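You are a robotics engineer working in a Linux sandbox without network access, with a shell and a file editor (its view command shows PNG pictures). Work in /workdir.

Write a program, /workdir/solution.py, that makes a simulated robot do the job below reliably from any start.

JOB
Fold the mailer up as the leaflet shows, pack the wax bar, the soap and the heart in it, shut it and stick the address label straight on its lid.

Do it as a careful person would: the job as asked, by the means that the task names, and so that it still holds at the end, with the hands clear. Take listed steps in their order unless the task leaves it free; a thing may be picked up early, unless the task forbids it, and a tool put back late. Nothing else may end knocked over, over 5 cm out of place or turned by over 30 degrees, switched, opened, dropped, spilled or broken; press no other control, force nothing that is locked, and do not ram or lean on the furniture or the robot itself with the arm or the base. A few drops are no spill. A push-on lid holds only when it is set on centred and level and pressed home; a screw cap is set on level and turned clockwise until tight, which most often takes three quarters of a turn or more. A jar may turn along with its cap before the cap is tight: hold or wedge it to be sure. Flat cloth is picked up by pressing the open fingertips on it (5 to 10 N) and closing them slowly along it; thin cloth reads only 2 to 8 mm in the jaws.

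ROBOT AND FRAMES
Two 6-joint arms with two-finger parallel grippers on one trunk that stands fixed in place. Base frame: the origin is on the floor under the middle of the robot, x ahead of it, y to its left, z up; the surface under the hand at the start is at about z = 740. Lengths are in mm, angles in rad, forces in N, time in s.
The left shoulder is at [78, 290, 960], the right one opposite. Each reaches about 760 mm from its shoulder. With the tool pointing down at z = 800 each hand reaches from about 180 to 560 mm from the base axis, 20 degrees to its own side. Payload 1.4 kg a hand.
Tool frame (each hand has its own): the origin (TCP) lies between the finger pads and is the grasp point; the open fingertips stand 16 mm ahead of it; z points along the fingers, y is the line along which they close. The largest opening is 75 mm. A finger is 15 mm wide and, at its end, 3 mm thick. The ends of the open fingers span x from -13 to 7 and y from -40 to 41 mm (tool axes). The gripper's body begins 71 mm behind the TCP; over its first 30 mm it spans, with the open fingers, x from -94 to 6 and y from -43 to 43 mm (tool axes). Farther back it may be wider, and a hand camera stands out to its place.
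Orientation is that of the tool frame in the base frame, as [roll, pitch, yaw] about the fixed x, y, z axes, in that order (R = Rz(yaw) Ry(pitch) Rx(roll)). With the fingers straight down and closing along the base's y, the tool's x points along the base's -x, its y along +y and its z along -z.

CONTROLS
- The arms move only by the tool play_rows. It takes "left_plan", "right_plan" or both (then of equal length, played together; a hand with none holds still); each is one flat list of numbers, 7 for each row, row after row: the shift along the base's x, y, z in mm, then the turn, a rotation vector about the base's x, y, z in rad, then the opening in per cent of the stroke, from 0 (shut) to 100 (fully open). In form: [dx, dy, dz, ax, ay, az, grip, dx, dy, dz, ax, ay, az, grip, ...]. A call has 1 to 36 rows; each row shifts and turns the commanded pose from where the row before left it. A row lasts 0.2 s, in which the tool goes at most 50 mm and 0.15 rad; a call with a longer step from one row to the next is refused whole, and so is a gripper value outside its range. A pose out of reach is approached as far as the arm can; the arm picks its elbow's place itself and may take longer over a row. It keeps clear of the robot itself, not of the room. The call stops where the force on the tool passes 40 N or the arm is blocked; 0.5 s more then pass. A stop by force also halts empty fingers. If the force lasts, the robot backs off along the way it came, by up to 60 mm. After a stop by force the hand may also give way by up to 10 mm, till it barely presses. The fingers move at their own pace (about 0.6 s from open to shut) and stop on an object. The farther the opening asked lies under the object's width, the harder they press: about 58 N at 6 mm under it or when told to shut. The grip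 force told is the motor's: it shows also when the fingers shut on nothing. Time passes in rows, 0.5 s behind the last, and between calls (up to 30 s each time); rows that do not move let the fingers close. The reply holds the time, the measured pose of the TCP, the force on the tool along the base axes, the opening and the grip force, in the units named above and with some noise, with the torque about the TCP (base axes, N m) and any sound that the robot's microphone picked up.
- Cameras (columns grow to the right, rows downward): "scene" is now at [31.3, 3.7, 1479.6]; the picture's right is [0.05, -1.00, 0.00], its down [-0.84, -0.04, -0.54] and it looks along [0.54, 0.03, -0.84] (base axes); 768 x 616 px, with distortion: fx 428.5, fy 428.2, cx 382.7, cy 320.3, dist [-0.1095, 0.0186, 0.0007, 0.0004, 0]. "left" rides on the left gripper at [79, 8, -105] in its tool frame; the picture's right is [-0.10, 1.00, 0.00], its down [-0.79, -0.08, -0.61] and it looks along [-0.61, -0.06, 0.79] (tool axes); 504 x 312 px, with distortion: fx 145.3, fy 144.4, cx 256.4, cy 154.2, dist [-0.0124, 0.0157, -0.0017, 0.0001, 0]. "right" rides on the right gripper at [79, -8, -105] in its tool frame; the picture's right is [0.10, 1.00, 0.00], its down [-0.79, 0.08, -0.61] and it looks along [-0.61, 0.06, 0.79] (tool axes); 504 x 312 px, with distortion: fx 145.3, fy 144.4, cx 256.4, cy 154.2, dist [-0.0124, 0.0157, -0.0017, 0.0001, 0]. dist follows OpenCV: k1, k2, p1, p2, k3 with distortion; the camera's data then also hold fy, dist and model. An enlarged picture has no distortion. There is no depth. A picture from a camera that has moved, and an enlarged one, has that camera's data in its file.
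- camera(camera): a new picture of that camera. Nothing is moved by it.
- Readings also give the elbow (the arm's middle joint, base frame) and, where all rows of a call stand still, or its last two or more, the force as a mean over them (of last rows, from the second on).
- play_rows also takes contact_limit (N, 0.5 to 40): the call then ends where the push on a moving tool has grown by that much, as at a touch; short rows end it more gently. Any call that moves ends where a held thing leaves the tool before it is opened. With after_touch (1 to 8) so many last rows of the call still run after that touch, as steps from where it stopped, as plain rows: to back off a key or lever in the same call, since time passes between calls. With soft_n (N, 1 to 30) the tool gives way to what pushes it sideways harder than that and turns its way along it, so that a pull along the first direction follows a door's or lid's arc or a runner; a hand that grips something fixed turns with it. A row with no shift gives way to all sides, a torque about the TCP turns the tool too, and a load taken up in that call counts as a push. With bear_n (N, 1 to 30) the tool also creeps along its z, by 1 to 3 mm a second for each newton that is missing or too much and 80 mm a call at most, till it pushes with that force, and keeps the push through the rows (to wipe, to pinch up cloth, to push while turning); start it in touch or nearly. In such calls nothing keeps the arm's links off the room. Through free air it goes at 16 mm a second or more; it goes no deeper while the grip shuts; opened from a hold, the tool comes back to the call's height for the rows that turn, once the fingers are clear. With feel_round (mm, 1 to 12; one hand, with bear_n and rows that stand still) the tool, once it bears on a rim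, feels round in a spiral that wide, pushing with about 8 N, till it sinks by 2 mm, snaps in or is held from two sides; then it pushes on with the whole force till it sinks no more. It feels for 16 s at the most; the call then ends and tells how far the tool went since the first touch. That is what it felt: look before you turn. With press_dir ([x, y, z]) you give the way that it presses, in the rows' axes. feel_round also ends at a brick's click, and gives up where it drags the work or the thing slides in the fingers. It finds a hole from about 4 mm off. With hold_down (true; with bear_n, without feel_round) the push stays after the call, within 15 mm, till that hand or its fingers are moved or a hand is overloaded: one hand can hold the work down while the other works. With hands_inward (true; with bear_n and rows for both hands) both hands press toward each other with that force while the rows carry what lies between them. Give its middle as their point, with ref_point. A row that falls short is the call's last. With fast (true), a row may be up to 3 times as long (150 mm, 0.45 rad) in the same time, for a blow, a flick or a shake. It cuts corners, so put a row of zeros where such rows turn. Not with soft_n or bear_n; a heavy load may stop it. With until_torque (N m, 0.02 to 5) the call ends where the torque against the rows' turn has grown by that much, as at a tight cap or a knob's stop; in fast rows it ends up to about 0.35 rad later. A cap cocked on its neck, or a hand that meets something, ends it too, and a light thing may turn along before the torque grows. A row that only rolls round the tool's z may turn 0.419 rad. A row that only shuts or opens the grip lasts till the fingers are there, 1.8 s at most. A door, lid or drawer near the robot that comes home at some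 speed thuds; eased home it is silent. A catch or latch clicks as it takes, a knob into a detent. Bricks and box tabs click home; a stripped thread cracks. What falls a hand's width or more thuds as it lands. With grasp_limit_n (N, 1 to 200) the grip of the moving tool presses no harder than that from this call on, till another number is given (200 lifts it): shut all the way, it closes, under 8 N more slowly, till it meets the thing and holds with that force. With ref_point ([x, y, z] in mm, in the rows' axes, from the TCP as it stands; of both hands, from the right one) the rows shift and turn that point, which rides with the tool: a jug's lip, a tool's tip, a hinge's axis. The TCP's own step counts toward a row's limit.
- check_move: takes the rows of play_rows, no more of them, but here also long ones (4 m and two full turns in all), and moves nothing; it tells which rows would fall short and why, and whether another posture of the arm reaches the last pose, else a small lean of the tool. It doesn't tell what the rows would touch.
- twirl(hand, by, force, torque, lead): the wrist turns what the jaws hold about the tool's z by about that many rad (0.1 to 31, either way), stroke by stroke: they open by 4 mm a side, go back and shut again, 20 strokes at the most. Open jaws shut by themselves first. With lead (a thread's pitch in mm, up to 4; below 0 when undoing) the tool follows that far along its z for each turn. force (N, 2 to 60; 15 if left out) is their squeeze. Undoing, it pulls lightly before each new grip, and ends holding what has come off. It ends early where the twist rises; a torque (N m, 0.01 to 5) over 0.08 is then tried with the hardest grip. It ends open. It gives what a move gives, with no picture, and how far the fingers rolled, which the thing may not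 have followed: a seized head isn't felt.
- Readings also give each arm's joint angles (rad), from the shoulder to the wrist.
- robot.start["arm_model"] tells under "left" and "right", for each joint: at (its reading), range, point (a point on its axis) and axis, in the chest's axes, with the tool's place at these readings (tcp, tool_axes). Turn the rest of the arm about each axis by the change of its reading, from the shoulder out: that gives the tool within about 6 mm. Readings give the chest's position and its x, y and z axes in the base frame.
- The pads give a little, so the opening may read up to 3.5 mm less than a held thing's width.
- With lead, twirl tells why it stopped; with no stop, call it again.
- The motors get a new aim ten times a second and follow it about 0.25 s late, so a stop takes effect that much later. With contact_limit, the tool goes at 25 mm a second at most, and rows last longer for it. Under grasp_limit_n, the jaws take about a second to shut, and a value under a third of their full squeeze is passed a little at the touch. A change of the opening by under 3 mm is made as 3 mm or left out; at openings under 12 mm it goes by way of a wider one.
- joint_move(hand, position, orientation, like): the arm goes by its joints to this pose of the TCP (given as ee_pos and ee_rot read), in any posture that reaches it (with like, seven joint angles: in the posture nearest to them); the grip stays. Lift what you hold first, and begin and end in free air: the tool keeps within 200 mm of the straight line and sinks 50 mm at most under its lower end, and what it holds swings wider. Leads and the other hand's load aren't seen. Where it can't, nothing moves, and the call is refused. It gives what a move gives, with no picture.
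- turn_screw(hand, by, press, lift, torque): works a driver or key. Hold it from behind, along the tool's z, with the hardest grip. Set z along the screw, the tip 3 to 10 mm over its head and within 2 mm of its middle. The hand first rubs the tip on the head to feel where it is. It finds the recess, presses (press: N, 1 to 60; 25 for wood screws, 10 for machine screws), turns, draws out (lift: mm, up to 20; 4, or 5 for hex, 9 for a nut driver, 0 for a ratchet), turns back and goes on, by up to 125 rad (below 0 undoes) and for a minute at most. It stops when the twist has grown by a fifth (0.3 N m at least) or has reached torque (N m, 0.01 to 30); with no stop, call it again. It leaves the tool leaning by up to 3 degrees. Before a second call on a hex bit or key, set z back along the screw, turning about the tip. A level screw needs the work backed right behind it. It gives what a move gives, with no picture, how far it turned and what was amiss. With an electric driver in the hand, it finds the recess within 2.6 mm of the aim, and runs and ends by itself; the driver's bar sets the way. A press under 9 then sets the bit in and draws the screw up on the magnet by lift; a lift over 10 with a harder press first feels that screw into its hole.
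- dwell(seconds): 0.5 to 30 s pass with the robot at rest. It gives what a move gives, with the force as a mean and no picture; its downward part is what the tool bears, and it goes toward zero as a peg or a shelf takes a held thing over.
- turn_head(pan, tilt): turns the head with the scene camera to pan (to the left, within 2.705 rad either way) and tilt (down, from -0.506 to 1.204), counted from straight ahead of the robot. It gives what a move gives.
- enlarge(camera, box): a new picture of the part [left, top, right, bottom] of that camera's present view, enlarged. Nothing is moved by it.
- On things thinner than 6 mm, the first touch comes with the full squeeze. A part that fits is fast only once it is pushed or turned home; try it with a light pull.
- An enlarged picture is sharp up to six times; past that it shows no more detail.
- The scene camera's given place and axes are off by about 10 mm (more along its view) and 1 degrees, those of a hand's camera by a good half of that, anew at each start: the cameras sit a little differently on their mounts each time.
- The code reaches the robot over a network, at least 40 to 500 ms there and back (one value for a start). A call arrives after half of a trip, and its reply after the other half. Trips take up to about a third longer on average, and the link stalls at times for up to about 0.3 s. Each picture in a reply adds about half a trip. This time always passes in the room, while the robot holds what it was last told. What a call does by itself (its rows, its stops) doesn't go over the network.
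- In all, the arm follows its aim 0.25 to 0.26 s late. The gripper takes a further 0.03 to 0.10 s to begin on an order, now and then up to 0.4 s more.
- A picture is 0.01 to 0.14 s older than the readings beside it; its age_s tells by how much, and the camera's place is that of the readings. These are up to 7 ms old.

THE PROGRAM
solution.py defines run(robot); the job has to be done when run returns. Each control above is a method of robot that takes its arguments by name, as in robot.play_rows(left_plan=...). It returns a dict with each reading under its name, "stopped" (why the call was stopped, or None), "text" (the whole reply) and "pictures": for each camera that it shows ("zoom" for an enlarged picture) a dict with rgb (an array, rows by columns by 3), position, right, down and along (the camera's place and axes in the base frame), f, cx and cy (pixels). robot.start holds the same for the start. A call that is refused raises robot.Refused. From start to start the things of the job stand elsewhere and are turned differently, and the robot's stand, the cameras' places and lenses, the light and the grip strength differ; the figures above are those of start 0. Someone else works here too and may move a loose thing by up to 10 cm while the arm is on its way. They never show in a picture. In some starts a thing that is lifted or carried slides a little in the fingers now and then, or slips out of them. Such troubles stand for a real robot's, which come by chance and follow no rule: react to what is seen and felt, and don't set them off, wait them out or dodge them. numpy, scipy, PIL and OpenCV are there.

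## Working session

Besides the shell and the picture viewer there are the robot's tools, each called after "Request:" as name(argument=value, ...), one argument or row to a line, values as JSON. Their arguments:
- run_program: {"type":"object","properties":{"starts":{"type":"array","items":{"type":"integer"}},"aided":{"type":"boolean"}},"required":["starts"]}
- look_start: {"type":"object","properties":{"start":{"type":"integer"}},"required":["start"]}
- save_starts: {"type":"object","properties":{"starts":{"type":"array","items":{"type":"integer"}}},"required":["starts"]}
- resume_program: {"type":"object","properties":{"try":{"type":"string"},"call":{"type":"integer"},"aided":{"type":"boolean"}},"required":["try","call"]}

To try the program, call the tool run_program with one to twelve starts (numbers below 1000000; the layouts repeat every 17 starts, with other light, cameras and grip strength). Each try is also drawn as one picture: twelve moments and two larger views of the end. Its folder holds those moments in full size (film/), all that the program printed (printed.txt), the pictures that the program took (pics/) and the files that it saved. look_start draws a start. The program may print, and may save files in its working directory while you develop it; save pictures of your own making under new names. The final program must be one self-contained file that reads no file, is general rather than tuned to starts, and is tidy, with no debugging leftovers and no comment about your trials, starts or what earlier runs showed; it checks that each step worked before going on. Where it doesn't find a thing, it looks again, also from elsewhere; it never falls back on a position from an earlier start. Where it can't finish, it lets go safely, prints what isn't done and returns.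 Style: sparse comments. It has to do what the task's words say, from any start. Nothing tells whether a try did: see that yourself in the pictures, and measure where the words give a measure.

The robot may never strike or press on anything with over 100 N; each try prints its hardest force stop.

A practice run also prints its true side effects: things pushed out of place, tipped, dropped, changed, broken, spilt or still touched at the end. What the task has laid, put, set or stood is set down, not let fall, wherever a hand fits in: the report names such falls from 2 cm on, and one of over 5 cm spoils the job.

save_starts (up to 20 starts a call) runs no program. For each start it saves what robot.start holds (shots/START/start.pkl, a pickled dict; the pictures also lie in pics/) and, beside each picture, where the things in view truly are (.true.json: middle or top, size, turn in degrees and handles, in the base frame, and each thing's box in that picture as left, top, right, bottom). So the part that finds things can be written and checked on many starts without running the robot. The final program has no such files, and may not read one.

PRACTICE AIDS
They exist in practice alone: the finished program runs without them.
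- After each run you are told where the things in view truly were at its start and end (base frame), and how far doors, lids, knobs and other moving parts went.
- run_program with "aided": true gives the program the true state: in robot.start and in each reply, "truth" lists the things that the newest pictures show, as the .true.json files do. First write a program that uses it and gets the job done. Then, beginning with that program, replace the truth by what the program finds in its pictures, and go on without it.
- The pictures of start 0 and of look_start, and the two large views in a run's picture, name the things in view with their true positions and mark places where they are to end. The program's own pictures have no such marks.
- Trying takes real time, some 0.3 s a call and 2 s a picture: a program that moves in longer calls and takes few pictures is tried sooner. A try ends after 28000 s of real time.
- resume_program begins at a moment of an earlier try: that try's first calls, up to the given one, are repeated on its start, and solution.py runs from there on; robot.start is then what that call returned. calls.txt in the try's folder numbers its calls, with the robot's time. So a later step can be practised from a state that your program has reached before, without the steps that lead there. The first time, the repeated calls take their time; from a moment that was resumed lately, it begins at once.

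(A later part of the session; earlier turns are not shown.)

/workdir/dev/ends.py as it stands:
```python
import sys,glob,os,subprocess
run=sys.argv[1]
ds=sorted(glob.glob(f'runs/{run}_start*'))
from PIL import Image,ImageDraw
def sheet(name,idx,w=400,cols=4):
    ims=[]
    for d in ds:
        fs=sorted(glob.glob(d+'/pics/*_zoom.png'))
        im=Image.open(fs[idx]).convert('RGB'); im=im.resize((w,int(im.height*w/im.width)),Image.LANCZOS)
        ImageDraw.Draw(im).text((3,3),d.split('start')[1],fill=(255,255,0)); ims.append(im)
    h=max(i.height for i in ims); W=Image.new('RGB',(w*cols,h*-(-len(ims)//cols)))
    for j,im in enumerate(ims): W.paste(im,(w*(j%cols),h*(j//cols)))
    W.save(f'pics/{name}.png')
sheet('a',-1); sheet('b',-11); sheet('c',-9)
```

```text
truly, at the start (base frame, mm): mailer middle [478.0, -89.0, 741.0], turned -35.0 degrees; wax bar middle [375.0, 274.0, 748.0], turned 34.0 degrees; mailer inside top [481.0, -86.0, 743.0], turned -35.0 degrees; soap middle [558.0, 378.0, 748.0], turned 45.0 degrees; heart middle [648.0, 253.0, 748.0], turned 164.0 degrees; address label middle [412.0, -371.0, 815.0], turned -126.0 degrees; label feeder middle [446.0, -394.0, 777.0], turned -126.0 degrees; mailer front wall middle [426.0, -163.0, 741.0], turned to 0.0 degrees (shut 90.0, open 0.0); mailer right front ear middle [526.0, -232.0, 741.0], turned to -0.0 degrees (shut 90.0, open 0.0); mailer left front ear middle [328.0, -92.0, 741.0], turned to -0.0 degrees (shut 90.0, open 0.0)
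truly, at the end (base frame, mm): mailer middle [418.0, 47.0, 741.0], turned -59.0 degrees; soap middle [450.0, 2.0, 751.0], turned 35.0 degrees; heart middle [430.0, 56.0, 751.0], turned 121.0 degrees; address label middle [433.0, 30.0, 804.0], turned -60.0 degrees; label feeder middle [446.0, -394.0, 777.0], turned -126.0 degrees; mailer left wall top middle [369.0, 129.0, 805.0], turned to 90.3 degrees (shut 90.0, open 0.0); mailer left outer wall middle [368.0, 132.0, 773.0], turned to 89.6 degrees (shut 90.0, open 0.0); mailer left back ear middle [397.0, 146.0, 771.0], turned to 89.5 degrees (shut 90.0, open 0.0); mailer left inner wall middle [371.0, 126.0, 773.0], turned to 89.0 degrees (shut 90.0, open 0.0); mailer left lid wing middle [374.0, 123.0, 779.0], turned to 89.1 degrees (shut 90.0, open 0.0); mailer left front ear middle [341.0, 112.0, 772.0], turned to 89.5 degrees (shut 90.0, open 0.0)
truly, parts that move: mailer front wall turns from 90 (shut) to 0 (open) degrees: 0 at the start, 0 to 135.1 on the way, 89.3 at the end; mailer right front ear turns from 90 (shut) to 0 (open) degrees: -0 at the start, -1.6 to 162.6 on the way, 89.5 at the end; mailer left front ear turns from 90 (shut) to 0 (open) degrees: -0 at the start, -1.6 to 165.2 on the way, 89.5 at the end; mailer left outer wall turns from 90 (shut) to 0 (open) degrees: 0 at the start, 0 to 90.6 on the way, 89.6 at the end; mailer left back ear turns from 90 (shut) to 0 (open) degrees: 0 at the start, -47.9 to 155.6 on the way, 89.5 at the end; mailer left wall top turns from 90 (shut) to 0 (open) degrees: -0 at the start, -0 to 97.8 on the way, 90.3 at the end; mailer back wall turns from 90 (shut) to 0 (open) degrees: -0 at the start, -0 to 152 on the way, 91.1 at the end; mailer left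 inner wall turns from 90 (shut) to 0 (open) degrees: 0 at the start, 0 to 110.5 on the way, 89 at the end
The mailer is folded, packed, shut and labelled.

start 999331: the program ran to its end; ended at 1231 s after 586 calls; force stops 0; side effects: none; picture: runs/114_start999331/film.png
truly, at the start (base frame, mm): mailer middle [431.0, -85.0, 741.0], turned -134.0 degrees; wax bar middle [366.0, 155.0, 748.0], turned -45.0 degrees; mailer inside top [434.0, -88.0, 743.0], turned -134.0 degrees; soap middle [351.0, 308.0, 748.0], turned 121.0 degrees; heart middle [606.0, 190.0, 748.0], turned 165.0 degrees; address label middle [513.0, -461.0, 815.0], turned -53.0 degrees; mailer left front ear middle [452.0, 64.0, 741.0], turned to -0.0 degrees (shut 90.0, open 0.0); mailer front wall middle [367.0, -21.0, 741.0], turned to 0.0 degrees (shut 90.0, open 0.0); label feeder middle [546.0, -436.0, 777.0], turned -53.0 degrees; mailer right front ear middle [283.0, -109.0, 741.0], turned to -0.0 degrees (shut 90.0, open 0.0); mailer left outer wall middle [522.0, 8.0, 741.0], turned to -0.0 degrees (shut 90.0, open 0.0); mailer left wall top middle [547.0, 33.0, 741.0], turned to 0.0 degrees (shut 90.0, open 0.0); mailer left inner wall middle [571.0, 57.0, 741.0], turned to 0.0 degrees (shut 90.0, open 0.0); mailer right lid wing middle [482.0, -290.0, 741.0], turned to 0.0 degrees (shut 90.0, open 0.0); mailer right outer wall middle [340.0, -177.0, 741.0], turned to -0.0 degrees (shut 90.0, open 0.0); mailer right inner wall middle [292.0, -227.0, 741.0], turned to 0.0 degrees (shut 90.0, open 0.0)
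truly, at the end (base frame, mm): mailer middle [414.0, 39.0, 741.0], turned -61.0 degrees; mailer inside top [417.0, 41.0, 743.0], turned -61.0 degrees; heart middle [403.0, 34.0, 751.0], turned -65.0 degrees; address label middle [428.0, 22.0, 804.0], turned -60.0 degrees; label feeder middle [546.0, -436.0, 777.0], turned -53.0 degrees; mailer left wall top middle [367.0, 122.0, 805.0], turned to 90.0 degrees (shut 90.0, open 0.0); mailer left outer wall middle [366.0, 125.0, 773.0], turned to 89.6 degrees (shut 90.0, open 0.0); mailer left back ear middle [396.0, 138.0, 771.0], turned to 89.5 degrees (shut 90.0, open 0.0); mailer left inner wall middle [369.0, 119.0, 774.0], turned to 89.3 degrees (shut 90.0, open 0.0); mailer left lid wing middle [372.0, 115.0, 779.0], turned to 89.2 degrees (shut 90.0, open 0.0); mailer left front ear middle [338.0, 106.0, 772.0], turned to 89.5 degrees (shut 90.0, open 0.0)
truly, parts that move: mailer left front ear turns from 90 (shut) to 0 (open) degrees: -0 at the start, -3.7 to 169.2 on the way, 89.5 at the end; mailer front wall turns from 90 (shut) to 0 (open) degrees: 0 at the start, 0 to 136.4 on the way, 89.3 at the end; mailer right front ear turns from 90 (shut) to 0 (open) degrees: -0 at the start, -3.7 to 161.7 on the way, 89.5 at the end; mailer left outer wall turns from 90 (shut) to 0 (open) degrees: -0 at the start, -0 to 90.7 on the way, 89.6 at the end; mailer left wall top turns from 90 (shut) to 0 (open) degrees: 0 at the start, 0 to 98.3 on the way, 90 at the end; mailer left inner wall turns from 90 (shut) to 0 (open) degrees: 0 at the start, 0 to 109.6 on the way, 89.3 at the end; mailer right lid wing turns from 90 (shut) to 0 (open) degrees: 0 at the start, 0 to 149.2 on the way, 89 at the end; mailer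 right outer wall turns from 90 (shut) to 0 (open) degrees: -0 at the start, -0 to 90.4 on the way, 89.6 at the end
The mailer is folded, packed, shut and labelled.
```

```bash
cd /workdir; python3 dev/ends.py 114; cmp solution.py /tmp/solution_113.py && cmp solution.py runs/114_start152/solution.py && echo same; cat runs/114_start*/printed.txt | sort | uniq -c
```

```text
same
     12 The mailer is folded, packed, shut and labelled.
```

View /workdir/pics/a.png

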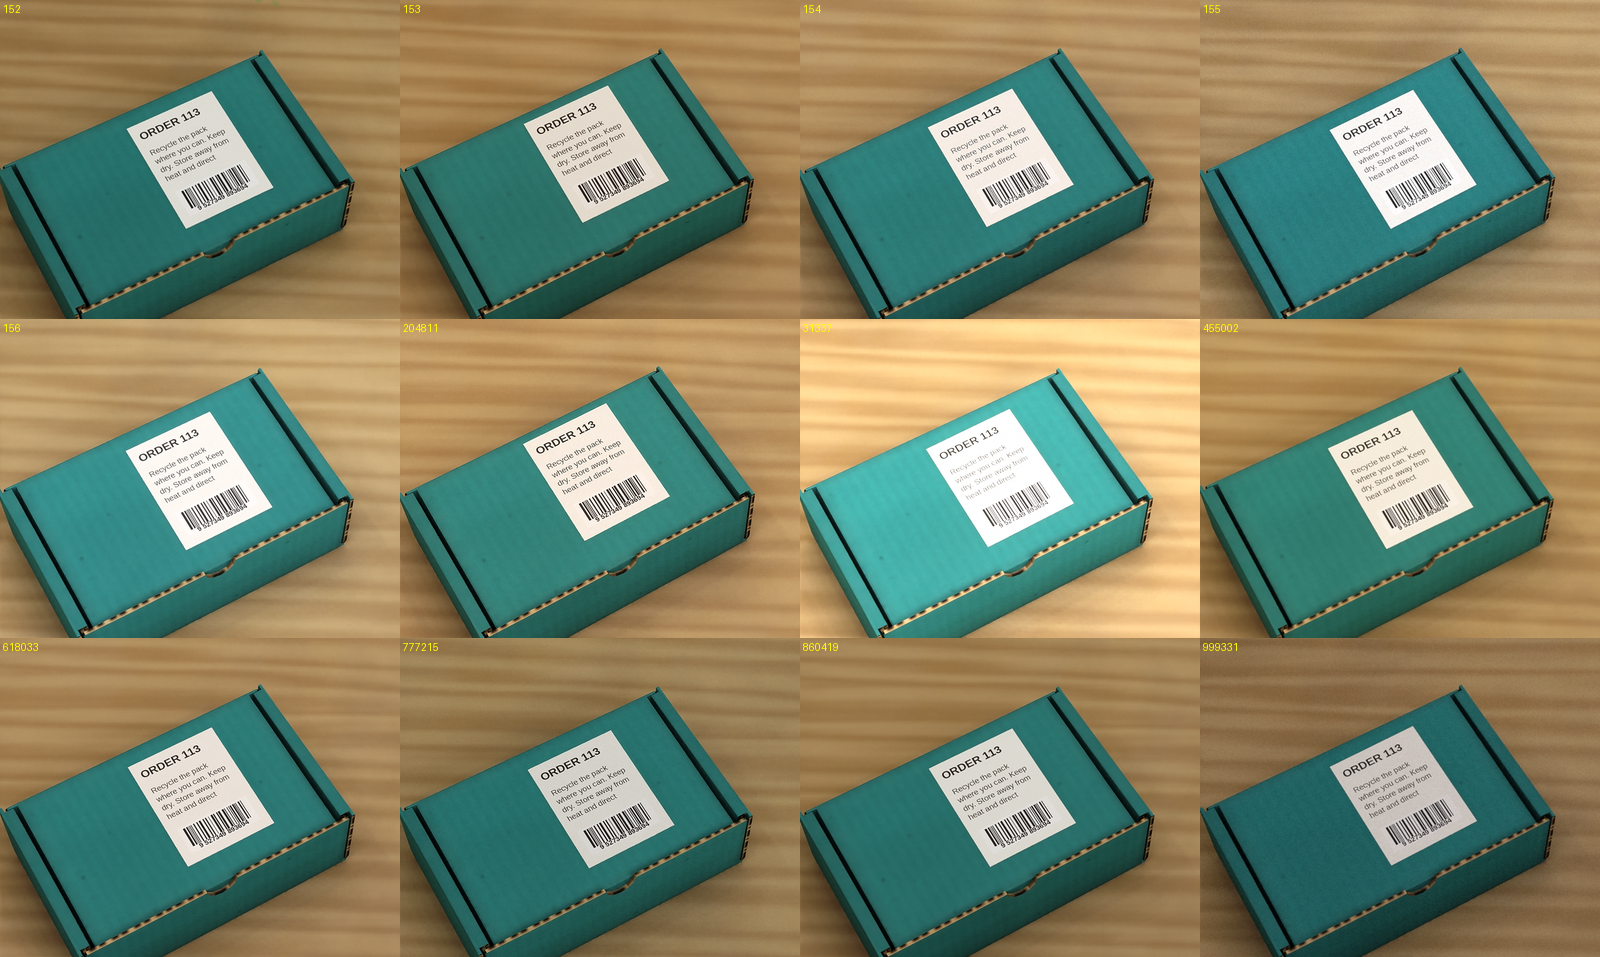

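View /workdir/pics/b.png

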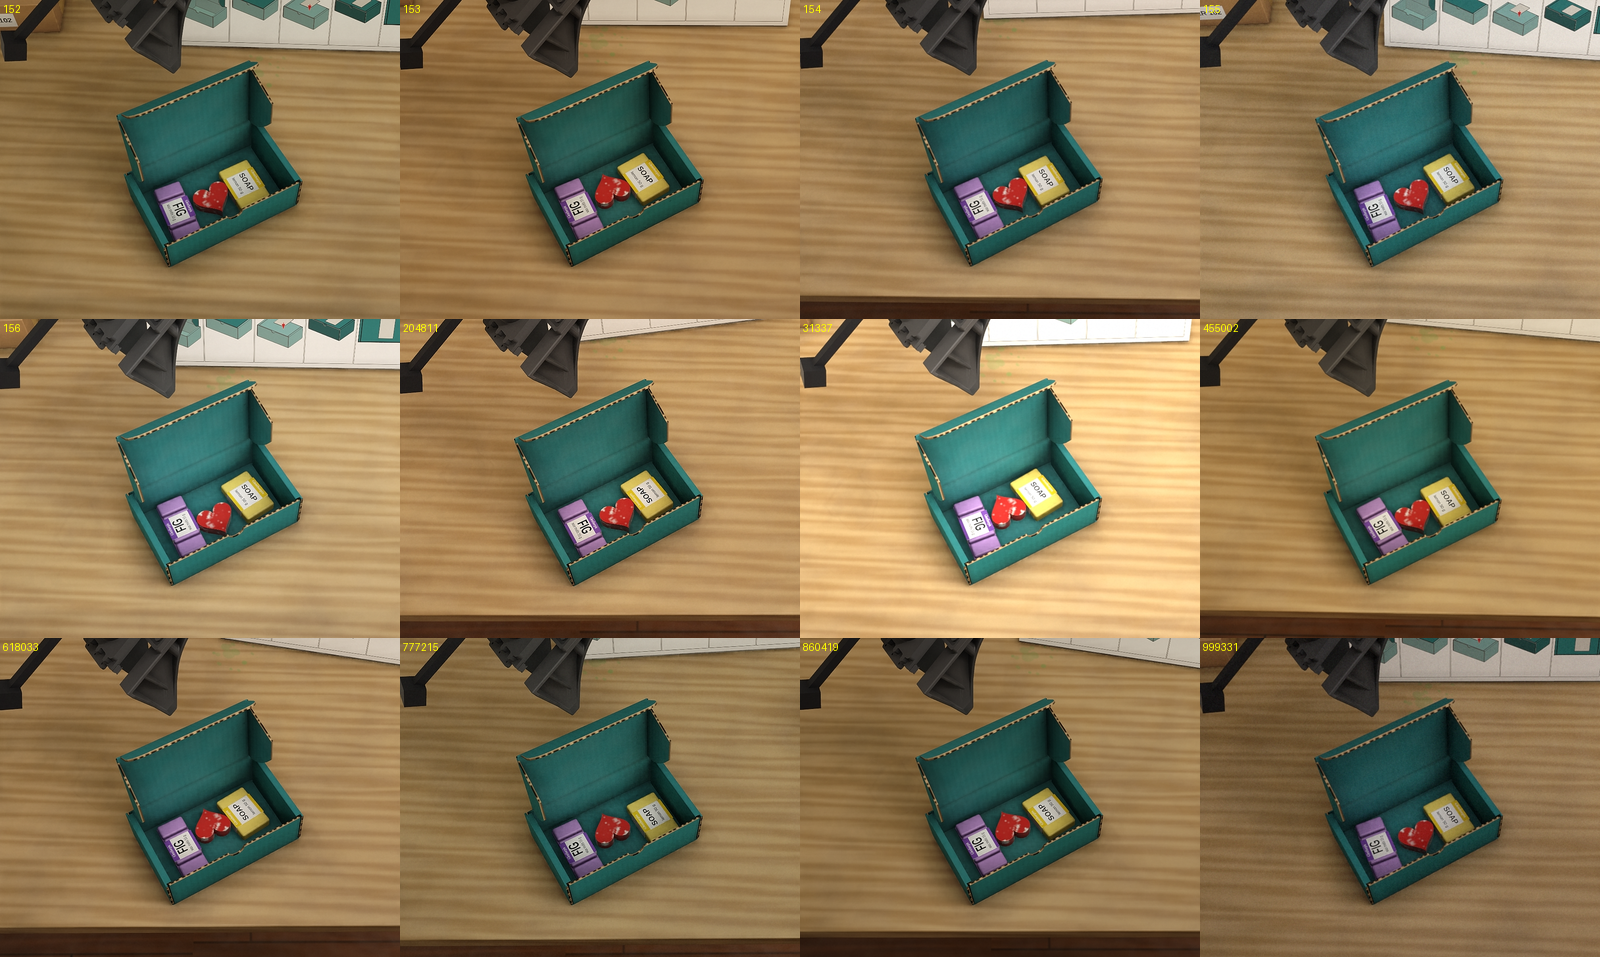

